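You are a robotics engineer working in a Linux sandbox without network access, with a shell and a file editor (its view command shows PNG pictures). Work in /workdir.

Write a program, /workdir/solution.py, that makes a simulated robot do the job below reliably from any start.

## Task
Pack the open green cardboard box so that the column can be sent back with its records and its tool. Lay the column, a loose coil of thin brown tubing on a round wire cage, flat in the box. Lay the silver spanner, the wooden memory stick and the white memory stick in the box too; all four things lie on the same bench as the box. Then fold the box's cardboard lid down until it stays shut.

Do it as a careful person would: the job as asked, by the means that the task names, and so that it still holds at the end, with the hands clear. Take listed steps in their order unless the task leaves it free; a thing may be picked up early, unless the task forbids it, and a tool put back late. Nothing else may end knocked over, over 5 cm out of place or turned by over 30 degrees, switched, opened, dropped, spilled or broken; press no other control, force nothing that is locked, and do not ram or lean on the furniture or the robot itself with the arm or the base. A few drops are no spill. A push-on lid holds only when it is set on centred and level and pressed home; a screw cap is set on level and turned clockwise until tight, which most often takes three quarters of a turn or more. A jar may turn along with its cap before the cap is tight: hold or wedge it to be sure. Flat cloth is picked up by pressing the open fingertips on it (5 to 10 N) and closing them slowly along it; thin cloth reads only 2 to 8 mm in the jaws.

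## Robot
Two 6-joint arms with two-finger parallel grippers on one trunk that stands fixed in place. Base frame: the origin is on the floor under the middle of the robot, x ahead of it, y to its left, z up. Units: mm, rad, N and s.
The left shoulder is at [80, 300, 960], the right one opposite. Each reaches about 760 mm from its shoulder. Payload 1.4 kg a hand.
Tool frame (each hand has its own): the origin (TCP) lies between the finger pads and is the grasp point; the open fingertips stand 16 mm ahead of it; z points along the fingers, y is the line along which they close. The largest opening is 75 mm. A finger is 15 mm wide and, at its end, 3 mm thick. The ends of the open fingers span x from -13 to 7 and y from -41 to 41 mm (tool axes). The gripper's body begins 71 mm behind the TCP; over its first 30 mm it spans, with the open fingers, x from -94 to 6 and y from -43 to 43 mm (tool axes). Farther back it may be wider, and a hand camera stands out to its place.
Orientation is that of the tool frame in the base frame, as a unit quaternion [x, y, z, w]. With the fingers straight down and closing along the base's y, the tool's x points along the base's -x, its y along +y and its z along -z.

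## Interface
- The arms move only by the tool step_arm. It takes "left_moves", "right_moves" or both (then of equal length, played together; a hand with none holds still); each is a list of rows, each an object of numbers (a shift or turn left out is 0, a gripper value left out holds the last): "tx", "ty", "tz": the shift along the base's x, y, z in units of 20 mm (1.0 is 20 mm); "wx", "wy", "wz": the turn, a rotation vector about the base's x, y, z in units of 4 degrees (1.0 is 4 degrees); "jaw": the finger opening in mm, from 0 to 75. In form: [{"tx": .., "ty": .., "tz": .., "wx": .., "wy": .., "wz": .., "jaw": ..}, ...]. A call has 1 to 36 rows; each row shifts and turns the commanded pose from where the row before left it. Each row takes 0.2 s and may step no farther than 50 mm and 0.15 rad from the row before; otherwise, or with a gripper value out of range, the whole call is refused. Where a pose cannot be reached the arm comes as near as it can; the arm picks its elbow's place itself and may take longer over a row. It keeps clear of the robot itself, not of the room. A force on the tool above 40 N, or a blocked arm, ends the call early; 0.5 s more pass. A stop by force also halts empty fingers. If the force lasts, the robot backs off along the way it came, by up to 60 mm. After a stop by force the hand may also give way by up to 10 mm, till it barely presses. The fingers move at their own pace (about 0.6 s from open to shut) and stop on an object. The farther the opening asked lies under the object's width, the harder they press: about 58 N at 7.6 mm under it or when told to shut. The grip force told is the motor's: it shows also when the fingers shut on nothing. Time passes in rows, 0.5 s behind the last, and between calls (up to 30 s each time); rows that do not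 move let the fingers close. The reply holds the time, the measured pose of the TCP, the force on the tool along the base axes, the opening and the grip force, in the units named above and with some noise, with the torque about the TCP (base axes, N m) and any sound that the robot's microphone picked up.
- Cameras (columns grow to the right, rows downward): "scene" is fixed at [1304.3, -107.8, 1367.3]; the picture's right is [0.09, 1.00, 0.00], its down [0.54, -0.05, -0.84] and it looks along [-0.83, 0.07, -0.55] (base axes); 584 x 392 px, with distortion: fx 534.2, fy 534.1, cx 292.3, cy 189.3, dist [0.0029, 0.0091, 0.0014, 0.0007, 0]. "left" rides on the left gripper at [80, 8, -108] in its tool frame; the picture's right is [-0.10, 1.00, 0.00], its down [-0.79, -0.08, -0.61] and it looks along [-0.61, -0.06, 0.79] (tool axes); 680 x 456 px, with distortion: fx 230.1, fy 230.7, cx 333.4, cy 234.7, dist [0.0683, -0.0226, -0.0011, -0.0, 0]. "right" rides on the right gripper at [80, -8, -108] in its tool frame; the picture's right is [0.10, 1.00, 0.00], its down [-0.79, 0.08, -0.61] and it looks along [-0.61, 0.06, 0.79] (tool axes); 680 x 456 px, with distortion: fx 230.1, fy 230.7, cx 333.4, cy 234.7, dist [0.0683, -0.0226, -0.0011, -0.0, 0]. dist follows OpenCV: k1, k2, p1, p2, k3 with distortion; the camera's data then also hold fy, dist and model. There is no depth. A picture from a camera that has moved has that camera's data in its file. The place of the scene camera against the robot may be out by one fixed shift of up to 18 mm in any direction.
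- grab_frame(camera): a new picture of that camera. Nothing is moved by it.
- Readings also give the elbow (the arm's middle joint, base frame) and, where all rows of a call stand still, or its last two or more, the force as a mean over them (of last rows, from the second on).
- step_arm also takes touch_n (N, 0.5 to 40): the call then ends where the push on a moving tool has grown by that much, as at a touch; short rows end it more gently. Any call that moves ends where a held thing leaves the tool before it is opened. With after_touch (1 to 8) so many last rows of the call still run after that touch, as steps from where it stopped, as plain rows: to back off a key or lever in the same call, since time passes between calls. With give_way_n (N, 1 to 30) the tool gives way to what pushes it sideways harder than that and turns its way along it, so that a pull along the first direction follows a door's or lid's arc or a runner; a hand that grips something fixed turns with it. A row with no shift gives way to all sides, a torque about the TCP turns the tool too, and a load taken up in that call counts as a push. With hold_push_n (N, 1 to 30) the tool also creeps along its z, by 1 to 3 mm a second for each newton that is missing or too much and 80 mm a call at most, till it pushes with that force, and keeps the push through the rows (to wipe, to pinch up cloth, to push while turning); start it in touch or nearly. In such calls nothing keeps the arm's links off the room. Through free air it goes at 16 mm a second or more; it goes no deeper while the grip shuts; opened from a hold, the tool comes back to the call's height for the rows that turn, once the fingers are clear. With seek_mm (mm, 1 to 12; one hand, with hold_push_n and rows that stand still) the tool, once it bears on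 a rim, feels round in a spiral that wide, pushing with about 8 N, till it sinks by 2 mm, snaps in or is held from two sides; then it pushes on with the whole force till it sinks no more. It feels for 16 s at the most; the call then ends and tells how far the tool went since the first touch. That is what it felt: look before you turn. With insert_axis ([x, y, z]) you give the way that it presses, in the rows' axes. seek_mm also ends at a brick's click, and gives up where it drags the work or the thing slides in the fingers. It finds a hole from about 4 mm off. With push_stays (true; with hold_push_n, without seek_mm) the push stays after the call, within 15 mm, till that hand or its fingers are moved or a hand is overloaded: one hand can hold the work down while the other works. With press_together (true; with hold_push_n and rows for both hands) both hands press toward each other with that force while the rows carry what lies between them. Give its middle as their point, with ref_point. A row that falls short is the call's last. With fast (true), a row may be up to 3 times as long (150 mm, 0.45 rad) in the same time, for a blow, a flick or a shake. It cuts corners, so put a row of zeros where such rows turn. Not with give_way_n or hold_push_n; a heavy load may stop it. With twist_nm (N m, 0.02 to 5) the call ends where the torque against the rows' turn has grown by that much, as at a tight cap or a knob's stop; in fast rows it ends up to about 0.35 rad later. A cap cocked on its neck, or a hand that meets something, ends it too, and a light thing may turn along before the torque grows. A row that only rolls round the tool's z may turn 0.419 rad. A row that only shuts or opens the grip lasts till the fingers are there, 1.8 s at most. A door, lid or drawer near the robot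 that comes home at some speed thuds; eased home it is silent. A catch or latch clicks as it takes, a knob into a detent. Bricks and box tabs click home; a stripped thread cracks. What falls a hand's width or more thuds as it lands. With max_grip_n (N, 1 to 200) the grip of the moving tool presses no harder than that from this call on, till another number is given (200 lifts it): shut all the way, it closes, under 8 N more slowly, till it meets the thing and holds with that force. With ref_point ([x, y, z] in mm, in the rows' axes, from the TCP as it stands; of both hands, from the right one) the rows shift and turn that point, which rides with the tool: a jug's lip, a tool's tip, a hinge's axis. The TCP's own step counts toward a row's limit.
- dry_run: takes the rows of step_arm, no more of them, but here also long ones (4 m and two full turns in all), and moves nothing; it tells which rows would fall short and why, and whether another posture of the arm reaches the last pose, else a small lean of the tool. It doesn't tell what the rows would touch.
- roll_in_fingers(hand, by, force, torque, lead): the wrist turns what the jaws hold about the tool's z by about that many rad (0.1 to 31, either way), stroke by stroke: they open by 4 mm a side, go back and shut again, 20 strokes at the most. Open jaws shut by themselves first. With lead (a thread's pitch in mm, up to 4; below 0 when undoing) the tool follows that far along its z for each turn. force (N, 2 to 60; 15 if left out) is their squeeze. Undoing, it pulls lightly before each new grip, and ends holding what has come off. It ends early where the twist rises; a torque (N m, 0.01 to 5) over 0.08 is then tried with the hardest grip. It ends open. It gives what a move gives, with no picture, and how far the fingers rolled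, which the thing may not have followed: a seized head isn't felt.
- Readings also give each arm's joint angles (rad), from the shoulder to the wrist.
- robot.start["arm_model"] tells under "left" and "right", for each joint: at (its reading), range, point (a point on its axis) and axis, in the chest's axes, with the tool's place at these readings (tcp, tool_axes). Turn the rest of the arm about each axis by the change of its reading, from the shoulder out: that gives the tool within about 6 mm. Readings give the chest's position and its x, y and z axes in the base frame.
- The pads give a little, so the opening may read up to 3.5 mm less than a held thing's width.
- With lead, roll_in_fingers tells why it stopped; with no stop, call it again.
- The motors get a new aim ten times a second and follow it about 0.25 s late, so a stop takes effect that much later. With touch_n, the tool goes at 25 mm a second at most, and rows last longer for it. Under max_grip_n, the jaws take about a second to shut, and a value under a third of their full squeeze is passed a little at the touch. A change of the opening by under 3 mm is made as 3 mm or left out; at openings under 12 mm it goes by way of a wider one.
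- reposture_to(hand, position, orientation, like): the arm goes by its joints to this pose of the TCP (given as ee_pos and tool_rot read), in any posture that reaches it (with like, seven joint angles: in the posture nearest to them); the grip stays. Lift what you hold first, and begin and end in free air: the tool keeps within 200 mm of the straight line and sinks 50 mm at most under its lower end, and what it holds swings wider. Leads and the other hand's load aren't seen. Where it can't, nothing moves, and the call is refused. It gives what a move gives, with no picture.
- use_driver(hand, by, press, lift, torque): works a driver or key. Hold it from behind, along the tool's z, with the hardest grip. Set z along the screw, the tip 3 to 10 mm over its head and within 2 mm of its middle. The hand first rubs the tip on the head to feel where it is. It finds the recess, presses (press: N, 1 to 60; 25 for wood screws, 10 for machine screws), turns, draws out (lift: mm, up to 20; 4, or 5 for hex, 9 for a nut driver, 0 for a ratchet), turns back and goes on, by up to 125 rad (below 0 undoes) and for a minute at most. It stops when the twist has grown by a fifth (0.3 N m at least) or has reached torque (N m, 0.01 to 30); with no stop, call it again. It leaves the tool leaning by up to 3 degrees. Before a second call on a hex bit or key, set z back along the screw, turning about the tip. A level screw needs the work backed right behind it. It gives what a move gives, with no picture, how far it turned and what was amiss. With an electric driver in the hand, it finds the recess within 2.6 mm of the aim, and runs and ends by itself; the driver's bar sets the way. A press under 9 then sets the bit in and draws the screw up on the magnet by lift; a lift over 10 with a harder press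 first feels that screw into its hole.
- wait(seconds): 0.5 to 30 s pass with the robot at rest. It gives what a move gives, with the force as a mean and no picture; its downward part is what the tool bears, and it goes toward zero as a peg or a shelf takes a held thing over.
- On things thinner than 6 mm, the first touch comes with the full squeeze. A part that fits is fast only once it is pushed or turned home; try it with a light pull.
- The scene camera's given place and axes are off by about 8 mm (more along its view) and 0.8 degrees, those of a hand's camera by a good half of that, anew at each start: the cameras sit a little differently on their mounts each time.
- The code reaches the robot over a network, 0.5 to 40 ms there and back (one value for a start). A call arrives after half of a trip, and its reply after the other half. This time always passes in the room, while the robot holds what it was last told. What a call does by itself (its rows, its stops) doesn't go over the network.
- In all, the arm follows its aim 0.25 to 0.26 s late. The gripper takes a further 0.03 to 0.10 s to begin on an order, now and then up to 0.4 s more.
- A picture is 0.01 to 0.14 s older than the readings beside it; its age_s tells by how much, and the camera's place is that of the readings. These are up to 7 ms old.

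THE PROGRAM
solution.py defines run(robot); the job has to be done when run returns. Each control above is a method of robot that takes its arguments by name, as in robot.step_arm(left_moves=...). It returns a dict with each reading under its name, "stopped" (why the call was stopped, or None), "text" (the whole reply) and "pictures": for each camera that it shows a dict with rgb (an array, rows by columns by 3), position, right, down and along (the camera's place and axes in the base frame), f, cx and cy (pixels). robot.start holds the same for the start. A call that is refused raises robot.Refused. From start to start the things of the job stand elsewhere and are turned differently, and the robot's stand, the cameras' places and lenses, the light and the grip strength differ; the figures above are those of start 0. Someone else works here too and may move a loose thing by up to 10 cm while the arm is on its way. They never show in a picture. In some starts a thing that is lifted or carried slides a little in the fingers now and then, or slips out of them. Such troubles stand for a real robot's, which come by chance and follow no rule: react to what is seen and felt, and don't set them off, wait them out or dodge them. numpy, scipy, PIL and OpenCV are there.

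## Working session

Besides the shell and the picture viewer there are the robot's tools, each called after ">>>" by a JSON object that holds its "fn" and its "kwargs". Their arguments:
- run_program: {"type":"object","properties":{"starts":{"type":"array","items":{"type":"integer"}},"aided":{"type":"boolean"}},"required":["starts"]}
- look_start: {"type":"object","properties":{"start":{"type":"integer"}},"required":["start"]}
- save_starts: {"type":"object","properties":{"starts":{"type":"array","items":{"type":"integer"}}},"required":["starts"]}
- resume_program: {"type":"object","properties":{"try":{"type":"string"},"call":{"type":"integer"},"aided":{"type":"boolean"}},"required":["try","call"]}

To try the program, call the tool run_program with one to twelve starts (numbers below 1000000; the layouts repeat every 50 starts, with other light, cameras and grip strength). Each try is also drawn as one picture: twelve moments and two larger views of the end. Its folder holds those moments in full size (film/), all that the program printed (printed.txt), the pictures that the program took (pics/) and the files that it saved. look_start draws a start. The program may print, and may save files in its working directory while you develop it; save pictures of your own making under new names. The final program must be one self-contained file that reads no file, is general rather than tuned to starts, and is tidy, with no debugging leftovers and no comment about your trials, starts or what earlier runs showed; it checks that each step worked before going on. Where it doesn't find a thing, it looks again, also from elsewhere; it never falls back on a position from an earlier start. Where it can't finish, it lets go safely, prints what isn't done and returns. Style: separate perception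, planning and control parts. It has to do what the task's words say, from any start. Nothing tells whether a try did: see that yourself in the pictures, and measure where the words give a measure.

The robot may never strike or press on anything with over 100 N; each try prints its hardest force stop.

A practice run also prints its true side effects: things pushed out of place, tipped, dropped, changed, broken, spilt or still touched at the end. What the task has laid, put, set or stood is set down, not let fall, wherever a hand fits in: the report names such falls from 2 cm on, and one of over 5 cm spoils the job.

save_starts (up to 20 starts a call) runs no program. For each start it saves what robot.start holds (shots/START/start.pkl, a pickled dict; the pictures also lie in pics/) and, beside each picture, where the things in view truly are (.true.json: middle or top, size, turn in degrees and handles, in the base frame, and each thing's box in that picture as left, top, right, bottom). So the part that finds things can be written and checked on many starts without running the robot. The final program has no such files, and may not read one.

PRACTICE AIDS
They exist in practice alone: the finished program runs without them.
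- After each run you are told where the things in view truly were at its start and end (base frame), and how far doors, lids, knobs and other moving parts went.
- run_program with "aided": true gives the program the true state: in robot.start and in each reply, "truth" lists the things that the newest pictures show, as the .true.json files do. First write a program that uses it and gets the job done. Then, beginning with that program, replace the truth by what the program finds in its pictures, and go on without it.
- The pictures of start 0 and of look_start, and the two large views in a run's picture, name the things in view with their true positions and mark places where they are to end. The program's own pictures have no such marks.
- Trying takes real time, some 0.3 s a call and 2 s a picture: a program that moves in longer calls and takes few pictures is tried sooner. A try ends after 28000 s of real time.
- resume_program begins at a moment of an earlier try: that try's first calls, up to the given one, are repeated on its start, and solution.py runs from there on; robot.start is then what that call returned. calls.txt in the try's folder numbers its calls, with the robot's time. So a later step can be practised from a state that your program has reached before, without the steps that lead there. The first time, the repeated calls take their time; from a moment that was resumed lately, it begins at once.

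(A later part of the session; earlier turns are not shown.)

>>> {"fn": "run_program", "kwargs": {"starts": [12,27], "aided": true}}

```text
start 12: the program ran to its end; ended at 163 s after 98 calls; force stops 0; side effects: none; picture: runs/008_start12/film.png
truly, at the start (base frame, mm): capillary column middle [422.0, 391.0, 767.0], turned -129.0 degrees; column box top [557.0, 28.0, 753.0], turned 3.0 degrees; wooden memory stick middle [368.0, -300.0, 755.0], turned 99.0 degrees; white memory stick middle [329.0, -245.0, 754.0], turned 179.0 degrees; 10 mm spanner middle [549.0, -309.0, 753.0], turned 152.0 degrees; column box lid middle [552.0, 117.0, 955.0], turned to 79.9 degrees (shut 0.0, open 100.0); column box middle [557.0, 28.0, 799.0], turned 3.0 degrees; headspace cap middle [755.0, -260.0, 821.0], turned -90.0 degrees; headspace cap middle [755.0, -364.0, 821.0], turned -90.0 degrees; headspace cap middle [763.0, -312.0, 821.0], turned -90.0 degrees; headspace vial middle [755.0, -260.0, 787.0], turned -90.0 degrees; headspace vial middle [755.0, -364.0, 787.0], turned -90.0 degrees; headspace vial middle [763.0, -312.0, 787.0], turned -90.0 degrees; vial cap middle [754.0, -200.0, 782.0], turned -90.0 degrees; sample vial middle [754.0, -200.0, 768.0], turned -90.0 degrees; vial cap middle [754.0, -143.0, 782.0], turned -90.0 degrees
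truly, at the end (base frame, mm): capillary column middle [422.0, 391.0, 767.0], turned -129.0 degrees; column box top [557.0, 28.0, 753.0], turned 3.0 degrees; wooden memory stick middle [368.0, -300.0, 755.0], turned 99.0 degrees; white memory stick middle [329.0, -245.0, 754.0], turned 179.0 degrees; 10 mm spanner middle [549.0, -309.0, 753.0], turned 152.0 degrees; column box lid middle [552.0, 117.0, 955.0], turned to 79.9 degrees (shut 0.0, open 100.0); column box middle [557.0, 28.0, 799.0], turned 3.0 degrees; headspace cap middle [755.0, -364.0, 821.0], turned -90.0 degrees; headspace vial middle [755.0, -364.0, 787.0], turned -90.0 degrees; headspace cap middle [763.0, -312.0, 821.0], turned -90.0 degrees; headspace cap middle [755.0, -260.0, 821.0], turned -90.0 degrees; headspace vial middle [763.0, -312.0, 787.0], turned -90.0 degrees; headspace vial middle [755.0, -260.0, 787.0], turned -90.0 degrees; lab beaker middle [765.0, -450.0, 797.0], turned -90.0 degrees; vial cap middle [754.0, -200.0, 782.0], turned -90.0 degrees; sample vial middle [754.0, -200.0, 768.0], turned -90.0 degrees
truly, parts that move: column box lid turns from 0 (shut) to 100 (open) degrees: 79.9 at the start, 79.9 to 79.9 on the way, 79.9 at the end
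t: 162.9
left_ee_pos: [397.9, 299.3, 885.3]
left_tool_rot: [0.005, 1.0, 0.003, 0.002]
left_ft_force: [-0.3, 0.1, -0.7]
left_moment: [0.02, 0.02, -0.01]
left_gripper_width: 74.9
left_grasp_force: 0.1
left_joint angles: [0.007, 0.466, 0.0, 1.625, 1.045, 1.578, -0.003]
left_elbow: [198.9, 298.9, 1196.1]
right_ee_pos: [382.5, -352.7, 868.5]
right_tool_rot: [-0.223, 0.971, 0.059, 0.056]
right_ft_force: [1.5, 0.2, -1.8]
right_moment: [-0.03, -0.03, -0.08]
right_gripper_width: 74.9
right_grasp_force: 0.2
right_joint angles: [-0.162, 0.367, 0.0, 1.827, 0.89, 1.421, -0.609]
right_elbow: [172.8, -319.0, 1206.1]
right joints allow a turn about the tool's z of: [2.793, -1.396]
chest position: [-0.1, -0.0, 960.0]
chest axes: [[1.0, 0.0, 0.0], [0.0, 1.0, 0.0], [0.0, 0.0, 1.0]]

start 27: the program ran to its end; ended at 162 s after 98 calls; force stops 0; side effects: none; picture: runs/008_start27/film.png
truly, at the start (base frame, mm): capillary column middle [523.0, 351.0, 767.0], turned 104.0 degrees; column box top [536.0, 55.0, 753.0], turned -86.0 degrees; wooden memory stick middle [438.0, -283.0, 755.0], turned 148.0 degrees; white memory stick middle [459.0, -417.0, 754.0], turned -104.0 degrees; 10 mm spanner middle [605.0, -298.0, 753.0], turned -12.0 degrees; column box lid middle [625.0, 61.0, 955.0], turned to 79.9 degrees (shut 0.0, open 100.0); column box middle [536.0, 55.0, 799.0], turned -86.0 degrees; headspace cap middle [805.0, -310.0, 821.0], turned -90.0 degrees; headspace vial middle [805.0, -310.0, 787.0], turned -90.0 degrees; vial cap middle [804.0, -250.0, 782.0], turned -90.0 degrees; headspace cap middle [813.0, -362.0, 821.0], turned -90.0 degrees; headspace cap middle [805.0, -414.0, 821.0], turned -90.0 degrees; vial cap middle [804.0,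 -193.0, 782.0], turned -90.0 degrees; headspace vial middle [813.0, -362.0, 787.0], turned -90.0 degrees; headspace vial middle [805.0, -414.0, 787.0], turned -90.0 degrees; vial cap middle [804.0, -150.0, 782.0], turned -90.0 degrees
truly, at the end (base frame, mm): capillary column middle [523.0, 351.0, 767.0], turned 104.0 degrees; column box top [536.0, 55.0, 753.0], turned -86.0 degrees; wooden memory stick middle [438.0, -283.0, 755.0], turned 148.0 degrees; white memory stick middle [459.0, -417.0, 754.0], turned -104.0 degrees; 10 mm spanner middle [605.0, -298.0, 753.0], turned -12.0 degrees; column box lid middle [625.0, 61.0, 955.0], turned to 79.9 degrees (shut 0.0, open 100.0); headspace cap middle [805.0, -310.0, 821.0], turned -90.0 degrees; headspace cap middle [805.0, -414.0, 821.0], turned -90.0 degrees; headspace vial middle [805.0, -310.0, 787.0], turned -90.0 degrees; headspace cap middle [813.0, -362.0, 821.0], turned -90.0 degrees; headspace vial middle [805.0, -414.0, 787.0], turned -90.0 degrees; column box middle [536.0, 55.0, 799.0], turned -86.0 degrees; headspace vial middle [813.0, -362.0, 787.0], turned -90.0 degrees; vial cap middle [804.0, -250.0, 782.0], turned -90.0 degrees
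truly, parts that move: column box lid turns from 0 (shut) to 100 (open) degrees: 79.9 at the start, 79.9 to 79.9 on the way, 79.9 at the end; vortex switch turns from -10 (shut) to 10 (open) degrees: -10 at the start, -10 to -10 on the way, -10 at the end
t: 162.2
left_ee_pos: [348.6, 512.1, 884.6]
left_tool_rot: [0.001, 1.0, 0.007, 0.001]
left_ft_force: [-0.7, 0.5, 1.1]
left_moment: [-0.03, 0.02, -0.03]
left_gripper_width: 74.9
left_grasp_force: 0.2
left_joint angles: [-0.564, 0.51, 0.0, 1.564, 1.058, 1.581, -0.564]
left_elbow: [185.9, 379.0, 1191.1]
right_ee_pos: [377.8, -351.7, 866.5]
right_tool_rot: [-0.223, 0.972, 0.062, 0.049]
right_ft_force: [-0.6, 0.5, -2.4]
right_moment: [-0.01, -0.06, -0.03]
right_gripper_width: 74.9
right_grasp_force: 0.1
right_joint angles: [-0.162, 0.365, 0.0, 1.84, 0.892, 1.417, -0.611]
right_elbow: [173.0, -318.0, 1207.1]
right joints allow a turn about the tool's z of: [2.793, -1.396]
chest position: [-0.2, 0.1, 959.8]
chest axes: [[1.0, 0.0, 0.0], [0.0, 1.0, 0.0], [0.0, 0.0, 1.0]]
```

```bash
cd /workdir; ls -la . src dev runs; wc -l src/*.py
```

```text
.:
total 104
drwxr-xr-x  9 agent agent  4096 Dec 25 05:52 .
drwxr-xr-x 22 root  root   4096 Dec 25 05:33 ..
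drwxr-xr-x  2 agent agent  4096 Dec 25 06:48 dev
drwxr-xr-x  2 agent agent  4096 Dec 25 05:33 pics
drwxr-xr-x 11 agent agent  4096 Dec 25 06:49 runs
drwxr-xr-x 42 agent agent  4096 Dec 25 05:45 shots
-rw-r--r--  1 agent agent 65873 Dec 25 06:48 solution.py
drwxr-xr-x  2 agent agent  4096 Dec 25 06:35 src
drwxr-xr-x  3 agent agent  4096 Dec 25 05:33 start0
drwxr-xr-x  2 agent agent  4096 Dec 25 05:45 view

dev:
total 1253440
drwxr-xr-x 2 agent agent      4096 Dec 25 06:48 .
drwxr-xr-x 9 agent agent      4096 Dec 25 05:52 ..
-rwxr-xr-x 1 agent agent       145 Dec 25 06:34 build.sh
-rw-r--r-- 1 agent agent 740957660 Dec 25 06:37 cal1.pkl
-rw-r--r-- 1 agent agent      2241 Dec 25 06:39 cal1.py
-rw-r--r-- 1 agent agent      1397 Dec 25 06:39 cal2.py
-rw-r--r-- 1 agent agent      1790 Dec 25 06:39 cal3.py
-rw-r--r-- 1 agent agent      1389 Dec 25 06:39 cal4.py
-rw-r--r-- 1 agent agent       948 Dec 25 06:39 camerr.py
-rw-r--r-- 1 agent agent       507 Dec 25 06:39 col1.py
-rw-r--r-- 1 agent agent       921 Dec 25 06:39 crop1.py
-rw-r--r-- 1 agent agent      1013 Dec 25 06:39 det0.py
-rw-r--r-- 1 agent agent       973 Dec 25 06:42 det1.py
-rw-r--r-- 1 agent agent       993 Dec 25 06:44 det2.py
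-rw-r--r-- 1 agent agent      1406 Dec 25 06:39 exp2.py
-rw-r--r-- 1 agent agent      2097 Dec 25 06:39 exp3.py
-rw-r--r-- 1 agent agent       855 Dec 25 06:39 exp4.py
-rw-r--r-- 1 agent agent       974 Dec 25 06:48 exp5.py
-rw-r--r-- 1 agent agent      3093 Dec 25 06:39 exp_base.py
-rw-r--r-- 1 agent agent      2832 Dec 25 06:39 feas.py
-rw-r--r-- 1 agent agent      1817 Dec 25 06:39 feas2.py
-rw-r--r-- 1 agent agent       718 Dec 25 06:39 feas3.py
-rw-r--r-- 1 agent agent       798 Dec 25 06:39 feas4.py
-rw-r--r-- 1 agent agent       781 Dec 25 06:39 feas5.py
-rw-r--r-- 1 agent agent       852 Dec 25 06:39 kin0.py
-rw-r--r-- 1 agent agent     61806 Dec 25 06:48 lib.py
-rw-r--r-- 1 agent agent      1623 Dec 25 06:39 ov1.py
-rw-r--r-- 1 agent agent       905 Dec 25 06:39 ov2.py
-rw-r--r-- 1 agent agent       744 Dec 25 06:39 sheet.py
-rw-r--r-- 1 agent agent       563 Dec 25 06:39 t1.py
-rw-r--r-- 1 agent agent       718 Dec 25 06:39 t2.py
-rw-r--r-- 1 agent agent      2522 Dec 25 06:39 t3.py
-rw-r--r-- 1 agent agent      3400 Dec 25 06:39 t4.py
-rw-r--r-- 1 agent agent       864 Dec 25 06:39 t5.py
-rw-r--r-- 1 agent agent      1148 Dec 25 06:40 t6.py
-rw-r--r-- 1 agent agent       754 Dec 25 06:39 t7.py
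-rw-r--r-- 1 agent agent       319 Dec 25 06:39 truth.py
-rw-r--r-- 1 agent agent 542345087 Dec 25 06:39 views.pkl

runs:
total 44
drwxr-xr-x 11 agent agent 4096 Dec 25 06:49 .
drwxr-xr-x  9 agent agent 4096 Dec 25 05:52 ..
drwxr-xr-x  4 agent agent 4096 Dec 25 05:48 003_start0
drwxr-xr-x  4 agent agent 4096 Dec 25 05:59 004_start35
drwxr-xr-x  4 agent agent 4096 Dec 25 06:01 005_start35
drwxr-xr-x  4 agent agent 4096 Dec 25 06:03 006_start35
drwxr-xr-x  4 agent agent 4096 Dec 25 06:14 007_start12
drwxr-xr-x  4 agent agent 4096 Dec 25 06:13 007_start2
drwxr-xr-x  4 agent agent 4096 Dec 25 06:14 007_start27
drwxr-xr-x  4 agent agent 4096 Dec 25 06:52 008_start12
drwxr-xr-x  4 agent agent 4096 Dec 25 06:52 008_start27

src:
total 96
drwxr-xr-x 2 agent agent  4096 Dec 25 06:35 .
drwxr-xr-x 9 agent agent  4096 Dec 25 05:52 ..
-rw-r--r-- 1 agent agent   496 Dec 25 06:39 a_head.py
-rw-r--r-- 1 agent agent  8257 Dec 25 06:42 b_geom.py
-rw-r--r-- 1 agent agent 12915 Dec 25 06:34 c_view.py
-rw-r--r-- 1 agent agent  6292 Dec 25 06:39 d1_track.py
-rw-r--r-- 1 agent agent  8918 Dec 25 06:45 d2_things.py
-rw-r--r-- 1 agent agent  2535 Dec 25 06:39 d4_eyes.py
-rw-r--r-- 1 agent agent  5433 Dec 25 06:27 e_clear.py
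-rw-r--r-- 1 agent agent  4355 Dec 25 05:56 f_path.py
-rw-r--r-- 1 agent agent  6385 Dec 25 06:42 g_grasp.py
-rw-r--r-- 1 agent agent  6220 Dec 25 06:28 h_lid.py
   14 src/a_head.py
  211 src/b_geom.py
  248 src/c_view.py
  121 src/d1_track.py
  156 src/d2_things.py
   54 src/d4_eyes.py
  114 src/e_clear.py
  104 src/f_path.py
  135 src/g_grasp.py
  113 src/h_lid.py
 1270 total
```

```bash
cd /workdir; cat src/a_head.py src/b_geom.py
```

```text
"""Pack the column, the spanner and both memory sticks into the green box and shut its lid.

Parts: geometry (arms, box), perception, planning, control, and the job itself.
Lengths are in mm and angles in rad; poses are (position, rotation matrix) in the base frame.
"""
from copy import copy
from dataclasses import astuple, dataclass, field, replace

import cv2
import numpy as np
from scipy import ndimage
from scipy.optimize import least_squares
from scipy.spatial.transform import Rotation

# ======================================================================================
# Geometry
# ======================================================================================

DEG = np.pi / 180
UP = np.array([0.0, 0.0, 1.0])
HANDS = ("left", "right")

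BENCH_Z = 750.0
BOX_HALF = np.array([150.0, 107.5])     # along the hinge, across it
BOX_HEIGHT, CARD, LID_LENGTH = 98.0, 3.0, 215.0
FLOOR_Z, RIM_Z = BENCH_Z + CARD, BENCH_Z + BOX_HEIGHT
CAGE_INNER, CAGE_OUTER, CAGE_HEIGHT = 64.0, 84.0, 34.0
FINGER_TIP = 16.0                       # how far the fingertips stand ahead of the TCP


def unit(v):
    return v / np.maximum(np.linalg.norm(v, axis=-1, keepdims=True), 1e-9)


def wrap(a):
    return (a + np.pi) % (2 * np.pi) - np.pi


def turn(axis, angle):
    """Rotation matrices about the x (0), y (1) or z (2) axis, for any array of angles."""
    c, s = np.cos(angle), np.sin(angle)
    i, j = (axis + 1) % 3, (axis + 2) % 3
    m = np.zeros(np.shape(angle) + (3, 3))
    m[..., axis, axis] = 1
    m[..., i, i], m[..., j, j], m[..., i, j], m[..., j, i] = c, c, -s, s
    return m


def exp_rot(vector):
    return Rotation.from_rotvec(vector).as_matrix()


def log_rot(matrix):
    return Rotation.from_matrix(matrix).as_rotvec()


def transposed(m):
    return np.swapaxes(m, -1, -2)


def rotate(m, v):
    return (m @ np.asarray(v, float)[..., None])[..., 0]


def chained(outer, inner):
    """The pose that inner, given in the frame outer, has in the frame that outer is given in."""
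    return outer[0] + rotate(outer[1], inner[0]), outer[1] @ inner[1]


def inverted(pose):
    return -rotate(transposed(pose[1]), pose[0]), transposed(pose[1])


def shifted(pose, change):
    """A pose moved by change[:3] and turned by change[3:], both in its own axes."""
    return chained(pose, (change[:3], exp_rot(change[3:])))


def read_pose(reading, hand):
    return np.array(reading[hand + "_ee_pos"], float), Rotation.from_quat(reading[hand + "_tool_rot"]).as_matrix()


def tool_rotation(heading, pitch, roll=0.0):
    """Fingers down, then leant by pitch toward the heading and rolled about the heading."""
    return turn(2, heading) @ turn(0, roll) @ turn(1, np.pi - pitch)


def refine(cost, samples, low, high, rng, rounds=14, shrink=0.8):
    """The best sample and its cost, by ever finer random draws round the best ones."""
    low, high = np.array(low, float), np.array(high, float)
    costs = cost(samples)
    for step in range(rounds):
        best = np.argsort(costs)[:48 - 42 * step // rounds]
        samples, costs = samples[best], costs[best]
        spread = (high - low) * 0.12 * shrink ** step * (rng.random((400, len(low))) < 0.5)
        fresh = np.clip(samples[rng.integers(len(best), size=400)] + rng.normal(size=spread.shape) * spread, low, high)
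        samples, costs = np.vstack([samples, fresh]), np.r_[costs, cost(fresh)]
    return samples[np.argmin(costs)], costs.min()


class Kinematics:
    """One arm. Its angles: azimuth, shoulder, elbow, wrist pitch, wrist lean, tool roll."""

    def __init__(self, model, chest):
        joints = [0, 1, 3, 4, 5, 6]
        point = np.array(model["point"])[joints] + chest
        axis = np.array(model["axis"])[joints]
        tcp, rot = np.array(model["tcp"]) + chest, np.array(model["tool_axes"]).T
        wrist = point[4] + axis[4] * (axis[4] @ (point[5] - point[4]))
        self.base = np.array([*point[0, :2], point[1, 2]])
        self.offset = np.linalg.norm(point[1] - self.base)
        self.upper = np.linalg.norm(point[2] - point[1])
        self.fore = np.linalg.norm(point[3] - point[2])
        self.drop = np.linalg.norm(wrist - point[3])
        self.hand = rot.T @ (tcp - wrist)
        now = self.inverse(tcp, rot)[0]
        sign = np.sign(np.sum(axis * self.axes(now), axis=1))
        travel = np.array(model["range"])[joints] - np.array(model["at"])[joints, None]
        self.low, self.high = np.sort(now[:, None] + sign[:, None] * travel, axis=1).T
        self.low[2] = 0.2               # the elbow is never stretched straight

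    def chain(self, q):
        """Places of shoulder, elbow, pitch joint, wrist and TCP, and the links' rotations."""
        plane = turn(2, q[..., 0])
        upper, fore, pitch = (plane @ turn(1, q[..., 1:k].sum(-1)) for k in (2, 3, 4))
        lean = pitch @ turn(0, q[..., 4])
        tool = lean @ turn(2, q[..., 5])
        shoulder = self.base + self.offset * plane[..., 0]
        elbow = shoulder + self.upper * upper[..., 2]
        knuckle = elbow + self.fore * fore[..., 2]
        wrist = knuckle + self.drop * pitch[..., 2]
        return (shoulder, elbow, knuckle, wrist, wrist + tool @ self.hand), (upper, fore, pitch, lean, tool)

    def forward(self, q):
        places, rotations = self.chain(q)
        return places[-1], rotations[-1]

    def axes(self, q):
        upper, _, pitch, _, tool = self.chain(q)[1]
        return np.array([UP, upper[:, 1], upper[:, 1], upper[:, 1], pitch[:, 0], tool[:, 2]])

    def inverse(self, p, rot):
        """Elbow-up angles for poses, and by how much each pose is too far away."""
        wrist = p - rot @ self.hand - self.base
        azimuth = np.arctan2(wrist[..., 1], wrist[..., 0])
        local = turn(2, -azimuth) @ rot
        pitch = np.arctan2(local[..., 0, 2], local[..., 2, 2]) % (2 * np.pi)
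        lean = -np.arcsin(np.clip(local[..., 1, 2], -1, 1))
        roll = np.arctan2(local[..., 1, 0], local[..., 1, 1])
        out = np.hypot(wrist[..., 0], wrist[..., 1]) - self.offset - self.drop * np.sin(pitch)
        up = wrist[..., 2] - self.drop * np.cos(pitch)
        span = np.hypot(out, up)
        elbow = np.arccos(np.clip((span ** 2 - self.upper ** 2 - self.fore ** 2) / (2 * self.upper * self.fore), -1, 1))
        shoulder = np.arctan2(out, up) - np.arctan2(self.fore * np.sin(elbow), self.upper + self.fore * np.cos(elbow))
        q = np.stack([azimuth, shoulder, elbow, pitch - shoulder - elbow, lean, roll], -1)
        return q, np.maximum(span - self.upper - self.fore, 0)

    def solve(self, p, rot):
        """Angles for poses, and their room: the least angle to a joint's limit (below 0: out of reach)."""
        q, beyond = self.inverse(p, rot)
        return q, self.room(q) - beyond / 100

    def room(self, q):
        return np.minimum(q - self.low, self.high - q).min(-1)


@dataclass
class Box:
    """The box's frame has x along the hinge and the hinge on the +y side; lid is 0 when shut."""
    x: float
    y: float
    yaw: float
    lid: float

    @property
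    def frame(self):
        return np.array([self.x, self.y, 0.0]), turn(2, self.yaw)

    def lid_frame(self, angle=None):
        """Origin on the hinge, x against the hinge, y out to the lid's free edge, z out of its top."""
        origin, rot = self.frame
        angle = self.lid if angle is None else angle
        return origin + rot @ [0, BOX_HALF[1], RIM_Z + 1], rot @ turn(2, np.pi) @ turn(0, angle)

    def local(self, points):
        origin, rot = self.frame
        return (points - origin) @ rot

    def world(self, points):
        origin, rot = self.frame
        return points @ rot.T + origin

    def holds(self, point):
        return bool(np.all(np.abs(self.local(point)[:2]) < BOX_HALF))


@dataclass(frozen=True)
class Kind:
    name: str
    size: tuple                         # length, width, height
    grip_width: float                   # its width where the fingers take it
    opening: float                      # the opening with which they come to it
    grip_at: float = 0.0                # the middle of the stretch that can be gripped, along the thing
    grip_range: float = 0.0


COLUMN = Kind("column", (168.0, 168.0, CAGE_HEIGHT), 20.0, 52.0)
SPANNER = Kind("spanner", (141.0, 23.0, 7.0), 10.0, 36.0, 0.0, 30.0)
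WOODEN_STICK = Kind("wooden memory stick", (64.0, 21.0, 10.0), 21.0, 44.0, -4.0, 10.0)
WHITE_STICK = Kind("white memory stick", (45.0, 19.0, 8.0), 19.0, 42.0, -4.0, 4.0)
KINDS = (COLUMN, SPANNER, WOODEN_STICK, WHITE_STICK)


@dataclass
class Thing:
    """A thing lying flat; x runs along it, for a stick toward its plug."""
    kind: Kind
    centre: np.ndarray
    yaw: float = 0.0

    @property
    def frame(self):
        return self.centre, turn(2, self.yaw)
```

```bash
cd /workdir; cat src/c_view.py src/d1_track.py
```

```text
# ======================================================================================
# Perception: pictures and the box
# ======================================================================================

# Sections through a finger: (z, least x, thickness there, thickness at x = 6), in the tool frame.
FINGER_SECTIONS = ((16, -5, 3, 3), (0, -16, 5, 6), (-20, -30, 9, 13), (-40, -58, 14, 24), (-55, -92, 17, 33),
                   (-66, -92, 17, 33))


def corners(xs, ys, zs):
    return np.array([(x, y, z) for x in xs for y in ys for z in zs], float)


def hand_solids(jaw):
    """Convex pieces of the hand that its own camera sees, as corner points in the tool frame."""
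    solids = [corners((-94, 4), (-44, 44), (-88, -62)), corners((-70, -15), (-30, 30), (-150, -80))]
    for side in (1, -1):
        rings = [np.array([(x0, 0, z), (6, 0, z), (6, thick, z), (x0, thin, z)]) for z, x0, thin, thick in FINGER_SECTIONS]
        solids += [(np.vstack(pair) + [0, jaw / 2, 0]) * [1, side, 1] for pair in zip(rings, rings[1:])]
    return solids


class Lens:
    def __init__(self, picture):
        self.focal = np.array([picture["f"], picture.get("fy", picture["f"])])
        self.centre = np.array([picture["cx"], picture["cy"]])
        self.dist = np.array(picture.get("dist", np.zeros(5)), float)
        self.size = np.array(picture["rgb"].shape[1::-1])

    def project(self, local):
        """Pixels of points in the camera's frame; those behind or far beside it land far outside."""
        xy = local[..., :2] / np.maximum(local[..., 2:], 1e-3)
        x, y = np.moveaxis(xy, -1, 0)
        k1, k2, p1, p2, k3 = self.dist
        r2 = np.minimum(x * x + y * y, 3.6)
        bent = xy * (1 + r2 * (k1 + r2 * (k2 + r2 * k3)))[..., None]
        x, y = np.clip(x, -2, 2), np.clip(y, -2, 2)
        bent += np.stack([2 * p1 * x * y + p2 * (r2 + 2 * x * x), p1 * (r2 + 2 * y * y) + 2 * p2 * x * y], -1)
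        return np.clip(bent * self.focal + self.centre, -5000, 5000)

    def sees(self, pixels, border=2):
        return np.all((pixels >= border) & (pixels < self.size - 1 - border), -1)


def sample(image, pixels):
    flat = pixels.reshape(-1, pixels.shape[-2], 2).astype(np.float32)
    values = cv2.remap(image, flat[..., 0], flat[..., 1], cv2.INTER_LINEAR, borderMode=cv2.BORDER_REPLICATE)
    return values.reshape(pixels.shape[:-1] + image.shape[2:])


def told_pose(picture):
    return np.array(picture["position"], float), np.array([picture[k] for k in ("right", "down", "along")]).T


def bench_colour(picture):
    """The colour of the bench in front of the robot, or None if the picture shows too little of it."""
    grid = np.array([(x, y, BENCH_Z) for x in range(440, 740, 6) for y in range(-520, 440, 6)])
    lens = Lens(picture)
    position, axes = told_pose(picture)
    pixels = lens.project((grid - position) @ axes)
    columns, rows = pixels[lens.sees(pixels)].astype(int).T
    colours = picture["rgb"][rows, columns].astype(np.float32)
    bright = colours.sum(1)
    if len(colours) < 300:
        return None
    light = (bright > 0.7 * np.percentile(picture["rgb"].sum(2), 97)) & (colours.max(1) < 252)
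    if light.sum() < 200:
        return None
    level = np.median(bright[light])
    return np.median(colours[light] / bright[light, None], 0).astype(np.float32) * level


class View:
    """A picture, with colours scaled so that the bench is 1, and what was read beside it."""

    def __init__(self, camera, picture, white, angles, jaws):
        self.camera, self.angles, self.jaws = camera, angles, jaws
        self.lens = Lens(picture)
        self.pose = self.told = told_pose(picture)
        self.colour = picture["rgb"].astype(np.float32) / white
        self.hidden = np.zeros(self.colour.shape[:2], np.uint8)
        red, green, blue = np.moveaxis(cv2.GaussianBlur(self.colour, (0, 0), 0.8), -1, 0)
        self.green = np.minimum(green - 0.7 * red - 0.3 * blue, 1.25 * green - blue) / (green + 0.08)

    def local(self, points, pose=None):
        position, axes = pose or self.pose
        return (points - position) @ axes

    def project(self, points, pose=None):
        return self.lens.project(self.local(points, pose))

    def hide_balls(self, centres, radii):
        local = self.local(centres)
        for pixel, point, radius in zip(self.lens.project(local), local, radii):
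            if point[2] > 1.5 * radius:
                size = radius * self.lens.focal[0] * np.linalg.norm(point) / point[2] ** 2
                cv2.circle(self.hidden, tuple(int(v) for v in pixel), int(size) + 2, 1, -1)

    def hide_solids(self, solids, rim):
        for solid in solids:
            hull = cv2.convexHull(self.project(solid).astype(np.int32))
            cv2.fillConvexPoly(self.hidden, hull, 1)
            cv2.polylines(self.hidden, [hull], True, 1, 2 * rim)


def box_solids(box):
    """The box's hull and its lid, each as (origin, rotation, low corner, high corner)."""
    return [(*box.frame, np.array([*-BOX_HALF, BENCH_Z]), np.array([*BOX_HALF, RIM_Z])),
            (*box.lid_frame(), np.array([-BOX_HALF[0], 0, -1.0]), np.array([BOX_HALF[0], LID_LENGTH, 1.0]))]


def rays_hit(solid, eye, points, reach=np.inf):
    """Whether the rays from the eye through the points meet the solid, within reach times their length."""
    origin, rot, low, high = solid
    start, way = (eye - origin) @ rot, (points - eye) @ rot + 1e-9
    near, far = (low - start) / way, (high - start) / way
    enter, leave = np.minimum(near, far).max(-1), np.maximum(near, far).min(-1)
    return (enter < leave) & (leave > 0) & (enter < reach)


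def outline(box, eye):
    """Points on the outline that box and lid show to an eye: (solid's index, point in its frame, edge's axis)."""
    solids, found = box_solids(box), []
    for index, (origin, rot, low, high) in enumerate(solids):
        local_eye, bounds = (eye - origin) @ rot, np.array([low, high])
        facing = np.array([local_eye < low, local_eye > high])
        for axis in range(3):
            i, j = (axis + 1) % 3, (axis + 2) % 3
            for a, b in np.ndindex(2, 2):
                if facing[a, i] != facing[b, j] and high[axis] - low[axis] > 20:
                    steps = np.arange(low[axis] + 5, high[axis] - 3, 7.0)
                    points = np.empty((len(steps), 3))
                    points[:, axis], points[:, i], points[:, j] = steps, bounds[a, i], bounds[b, j]
                    other = solids[1 - index]
                    padded = (*other[:2], other[2] - 3, other[3] + 3)
                    free = ~rays_hit(padded, eye, points @ rot.T + origin)
                    found += [(index, point, axis) for point in points[free]]
    return tuple(np.array(column) for column in zip(*found))


def on_solids(box, index, points):
    origins, rots = (np.array(part) for part in list(zip(*box_solids(box)))[:2])
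    return rotate(rots[index], points) + origins[index]


@dataclass
class Edges:
    """Where points of the box's outline were seen in a picture."""
    index: np.ndarray
    points: np.ndarray
    pixels: np.ndarray
    normals: np.ndarray
    expected: int

    def misses(self, view, pose, box):
        return np.sum((view.project(on_solids(box, self.index, self.points), pose) - self.pixels) * self.normals, -1)


def strongest_peaks(profiles, merit, offsets):
    """For each profile the offset of its peak of highest merit, and whether it has one."""
    merit = merit * (profiles >= np.roll(profiles, 1, 1)) * (profiles > np.roll(profiles, -1, 1))
    rows, best = np.arange(len(merit)), np.argmax(merit, 1).clip(1, len(offsets) - 2)
    before, at, after = (profiles[rows, best + k] for k in (-1, 0, 1))
    return offsets[best] + 0.25 * np.clip((before - after) / np.minimum(before - 2 * at + after, -1e-9), -1, 1), merit[rows, best] > 0


def find_edges(view, box, reach):
    """Searches across the expected outline, up to reach pixels, for the step from green to anything else."""
    index, points, axis = outline(box, view.pose[0])
    world = on_solids(box, index, points)
    pixels = view.project(world)
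    keep = view.lens.sees(pixels, 4) & (view.local(world)[:, 2] > 25)
    keep &= sample(view.hidden, pixels[None])[0] == 0
    index, points, axis, world, pixels = (a[keep] for a in (index, points, axis, world, pixels))
    if not keep.any():
        return Edges(index, points, pixels, pixels, 0)
    along = unit(view.project(on_solids(box, index, points + np.eye(3)[axis])) - pixels)
    middles = np.array([(low + high) / 2 for _, _, low, high in box_solids(box)])[index]
    inward = view.project(on_solids(box, index, points + 0.02 * (middles - points))) - pixels
    normals = along[:, ::-1] * [1, -1]
    normals *= -np.sign(np.sum(normals * inward, -1, keepdims=True))

    offsets = np.arange(-reach - 4, reach + 4.1, 0.5)
    line = pixels[:, None] + offsets[:, None] * normals[:, None]
    strip = line + np.array([-1.5, 0, 1.5])[:, None, None, None] * along[:, None]
    green, colour = sample(view.green, strip).mean(0), sample(view.colour, strip).mean(0)
    blind = ndimage.maximum_filter1d((sample(view.hidden, line) > 0) | ~view.lens.sees(line, 0), 13, axis=1)
    green = ndimage.uniform_filter1d(green, 3, axis=1)
    inner = np.roll(ndimage.maximum_filter1d(green, 5, axis=1), 4, 1)
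    outer = np.roll(ndimage.uniform_filter1d(green, 5, axis=1), -6, 1)
    contrast = np.linalg.norm(ndimage.gaussian_filter1d(colour, 1.4, axis=1, order=1), axis=-1)
    good = (inner - outer > 0.04) & (inner > 0.04) & (outer < 0.05) & (contrast > 0.012) & ~blind & (np.abs(offsets) <= reach)
    merit = good * np.sqrt(contrast * np.abs(inner - outer)) * (2 + offsets / reach * (reach > 8))
    shift, hit = strongest_peaks(contrast, merit, offsets)
    return Edges(index[hit], points[hit], (pixels + shift[:, None] * normals)[hit], normals[hit], len(hit))


def guess_box(view, lids):
    """The few poses of the box whose silhouettes best cover the green in a picture, the best first."""
    green = cv2.morphologyEx((view.green > 0.055).astype(np.uint8), cv2.MORPH_OPEN, np.ones((2, 2), np.uint8))
    green = ndimage.binary_fill_holes(cv2.morphologyEx(green, cv2.MORPH_CLOSE, np.ones((5, 5), np.uint8)))
    gain = np.where(green, 1, np.where(view.hidden, 0, -0.8)).astype(np.float32)
    gain = cv2.resize(gain, None, fx=0.25, fy=0.25, interpolation=cv2.INTER_AREA)

    def scores(box, shifts):
        solids = [corners(*zip(low, high)) @ rot.T + origin for origin, rot, low, high in box_solids(box)]
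        for pair in np.round((view.project(np.array(solids) + shifts[:, None, None]) - 1.5) * 4).astype(np.int32):
            mask = np.zeros(gain.shape, np.uint8)
            for pixels in pair:
                cv2.fillConvexPoly(mask, cv2.convexHull(pixels), 1, shift=4)
            yield cv2.mean(gain, mask)[0] * cv2.countNonZero(mask)

    def best(box, shifts):
        found = list(scores(box, shifts))
        x, y, _ = shifts[np.argmax(found)]
        return max(found), replace(box, x=box.x + x, y=box.y + y)

    coarse = corners(np.arange(360, 800, 40), np.arange(-320, 360, 40), [0])
    fine = corners(*[np.arange(-24, 25, 8)] * 2, [0])
    found = [best(best(Box(0, 0, yaw * DEG, lid), coarse)[1], fine) for yaw in range(-180, 180, 8) for lid in lids]
    kept = []
    for _, box in sorted(found, key=lambda pair: -pair[0]):
        if all(abs(wrap(box.yaw - other.yaw)) > 20 * DEG or box.lid != other.lid for other in kept):
            kept.append(box)
    return kept[:4]


# The finger's two edges that its camera sees against the room; y counts from the pad.
FINGER_OUTLINES = (((-49.7, 2.1, -37.9), (-28.4, 1.1, -11.3), (-17.7, 0.5, 1.7), (-5.4, 0.7, 16.2), (2, 1, 17.6)),
                   ((6.7, 3.1, 14), (6.3, 5.9, 0.4), (6.8, 7.7, -12.1), (7.6, 15, -31.9)))


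def find_fingers(view, mount, reach):
    """Points of the fingers' outline, the pixels at which the dark ends there, their normals, and how many were sought."""
    pairs = np.array([pair for line in FINGER_OUTLINES for pair in zip(line, line[1:])]) + [0, view.jaws[view.camera] / 2, 0]
    pairs = np.repeat(np.vstack([pairs, pairs * [1, -1, 1]]), 4, axis=0)
    way = pairs[:, 1] - pairs[:, 0]
    points = pairs[:, 0] + way * np.resize([0.125, 0.375, 0.625, 0.875], len(way))[:, None]
    pixels = view.project(points, mount)
    normals = unit(view.project(points + unit(way), mount) - pixels)[:, ::-1] * [1, -1] * np.sign(points[:, 1:2])
    offsets = np.arange(-reach - 3, reach + 3.1, 0.5)
    grey = sample(view.colour.mean(2), pixels[:, None] + offsets[:, None] * normals[:, None])
    slope = ndimage.gaussian_filter1d(grey, 1.4, axis=1, order=1)
    good = (np.roll(grey, 5, 1) < 0.35) & (np.roll(grey, -5, 1) > 0.45) & (np.abs(offsets) <= reach)
    shift, hit = strongest_peaks(slope, good * slope, offsets)
    return points[hit], (pixels + shift[:, None] * normals)[hit], normals[hit], len(hit)


# ======================================================================================
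# Perception: where cameras, hands and box truly are
# ======================================================================================

class Calibration:
    """An iterated Kalman filter over the cameras' mounts, the arms' errors and the box's pose."""

    MOUNT = {"scene": slice(0, 6), "left": slice(6, 12), "right": slice(12, 18)}
    ARM = {"left": slice(18, 27), "right": slice(27, 36)}   # the joints' zero errors, then the TCP's error at the start
    BOX, SLACK = slice(36, 40), slice(40, 46)               # the slack is one picture's own error of pose
    AT_REST, ANYWHERE = np.array([0.3, 0.3, 0.1 * DEG, 0.3 * DEG]), np.array([40, 40, 10 * DEG, 15 * DEG])

    def __init__(self, start):
        chest = np.array(start["chest position"])
        self.nominal = {hand: Kinematics(start["arm_model"][hand], chest) for hand in HANDS}
        self.first_poses = {hand: read_pose(start, hand) for hand in HANDS}
        self.first_angles = {hand: self.nominal[hand].inverse(*self.first_poses[hand])[0] for hand in HANDS}
        self.mounts = {hand: chained(inverted(self.first_poses[hand]), told_pose(start["pictures"][hand])) for hand in HANDS}
        mount, arm = [3, 3, 5.5] + [0.4 * DEG] * 3, [*np.array([0.6, 0.6, 0.7, 3.5, 2, 2.5]) * DEG, 5, 7, 3]
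        self.mean = np.zeros(46)
        self.cov = np.diag(np.r_[[12] * 3, [0.9 * DEG] * 3, mount, mount, arm, arm, np.ones(10)] ** 2)

    @property
    def box(self):
        return Box(*self.mean[self.BOX])

    def offsets(self, hand):
        """True angles less read ones."""
        return self.mean[self.ARM[hand]][:6]

    def base_shift(self, hand, state):
        errors = state[self.ARM[hand]]
        return self.first_poses[hand][0] + errors[6:] - self.nominal[hand].forward(self.first_angles[hand] + errors[:6])[0]

    def kinematics(self, hand):
        """The arm as it truly stands; it goes with true angles."""
        true = copy(self.nominal[hand])
        true.base = true.base + self.base_shift(hand, self.mean)
        true.low, true.high = true.low + self.offsets(hand), true.high + self.offsets(hand)
        return true

    def tool_pose(self, hand, read_angles, state):
        p, rot = self.nominal[hand].forward(read_angles + state[self.ARM[hand]][:6])
        return p + self.base_shift(hand, state), rot

    def mount(self, hand, state):
        return shifted(self.mounts[hand], state[self.MOUNT[hand]])

    def camera_pose(self, view, state=None):
        state, camera = self.mean if state is None else state, view.camera
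        if camera == "scene":
            return shifted(view.told, state[self.MOUNT[camera]] + 0.3 * state[self.SLACK])
        return shifted(chained(self.tool_pose(camera, view.angles[camera], state), self.mount(camera, state)), state[self.SLACK])

    def doubt(self, hand, read_angles):
        """The standard error of the TCP's place relative to the box."""
        def place(state):
            return Box(*state[self.BOX]).local(self.tool_pose(hand, read_angles, state)[0])

        slopes = np.array([place(self.mean + step) - place(self.mean) for step in np.eye(len(self.mean)) * 1e-4]) / 1e-4
        return float(np.sqrt(np.trace(slopes.T @ self.cov @ slopes)))

    def fit(self, camera, mean, cov, measure, reaches):
        """Fits to what measure(state, reach) finds. Gives the result, its share of the outline and its surprise."""
        mean, cov = mean.copy(), cov.copy()
        mean[self.SLACK], cov[self.SLACK], cov[:, self.SLACK] = 0, 0, 0
        cov[self.SLACK, self.SLACK] = np.diag(np.repeat([0.7, 0.15 * DEG], 3) ** 2)
        prior, steps, state = np.linalg.inv(cov), np.diag(1e-2 * np.sqrt(np.diag(cov))), mean
        used = np.r_[self.MOUNT[camera], self.ARM.get(camera, slice(0, 0)), self.BOX, self.SLACK]
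        for reach in reaches:
            misses, expected = measure(state, reach)
            for _ in range(2):
                now = misses(state)
                slopes = np.zeros((len(now), len(state)))
                for k in used:
                    slopes[:, k] = (misses(state + steps[k]) - now) / steps[k, k]
                weights = 1 / (1 + (now / max(0.7, reach / 5)) ** 2) / max(1.3, reach / 6) ** 2
                info = prior + slopes.T * weights @ slopes
                state = state - np.linalg.solve(info, slopes.T @ (weights * now) + prior @ (state - mean))
        close = int(np.sum(np.abs(misses(state)) < 1))
        return Fit(state, np.linalg.inv(info), close, close / max(expected, 1), float((state - mean) @ prior @ (state - mean)))

    def fit_box(self, view, guess=None):
        """Fits to the box's outline: with the box at rest, or with the box anywhere near a guess."""
        mean, cov = self.mean.copy(), self.cov.copy()
        cov[self.BOX, self.BOX] += np.diag((self.AT_REST if guess is None else self.ANYWHERE) ** 2)
        if guess is not None:
            mean[self.BOX] = astuple(guess)

        def measure(state, reach):
            view.pose = self.camera_pose(view, state)
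            edges = find_edges(view, Box(*state[self.BOX]), reach)
            return lambda s: edges.misses(view, self.camera_pose(view, s), Box(*s[self.BOX])), edges.expected

        return self.fit(view.camera, mean, cov, measure, (20, 10, 5, 3) if view.camera == "scene" else (45, 30, 15, 8, 4, 3))

    def fit_fingers(self, view):
        def measure(state, reach):
            points, pixels, normals, expected = find_fingers(view, self.mount(view.camera, state), reach)
            return lambda s: np.sum((view.project(points, self.mount(view.camera, s)) - pixels) * normals, -1), expected

        return self.fit(view.camera, self.mean, self.cov, measure, (25, 15, 8, 4, 2))

    def adopt(self, fit):
        self.mean, self.cov = fit.state.copy(), fit.cov
        self.mean[self.SLACK] = 0


@dataclass
class Fit:
    state: np.ndarray
    cov: np.ndarray
    count: int                          # points of the outline that were found where the fit puts them
    share: float
    surprise: float                     # squared Mahalanobis distance from what was expected

    @property
    def good(self):
        return self.count >= 25 and self.share > 0.55 and self.surprise < 40
```

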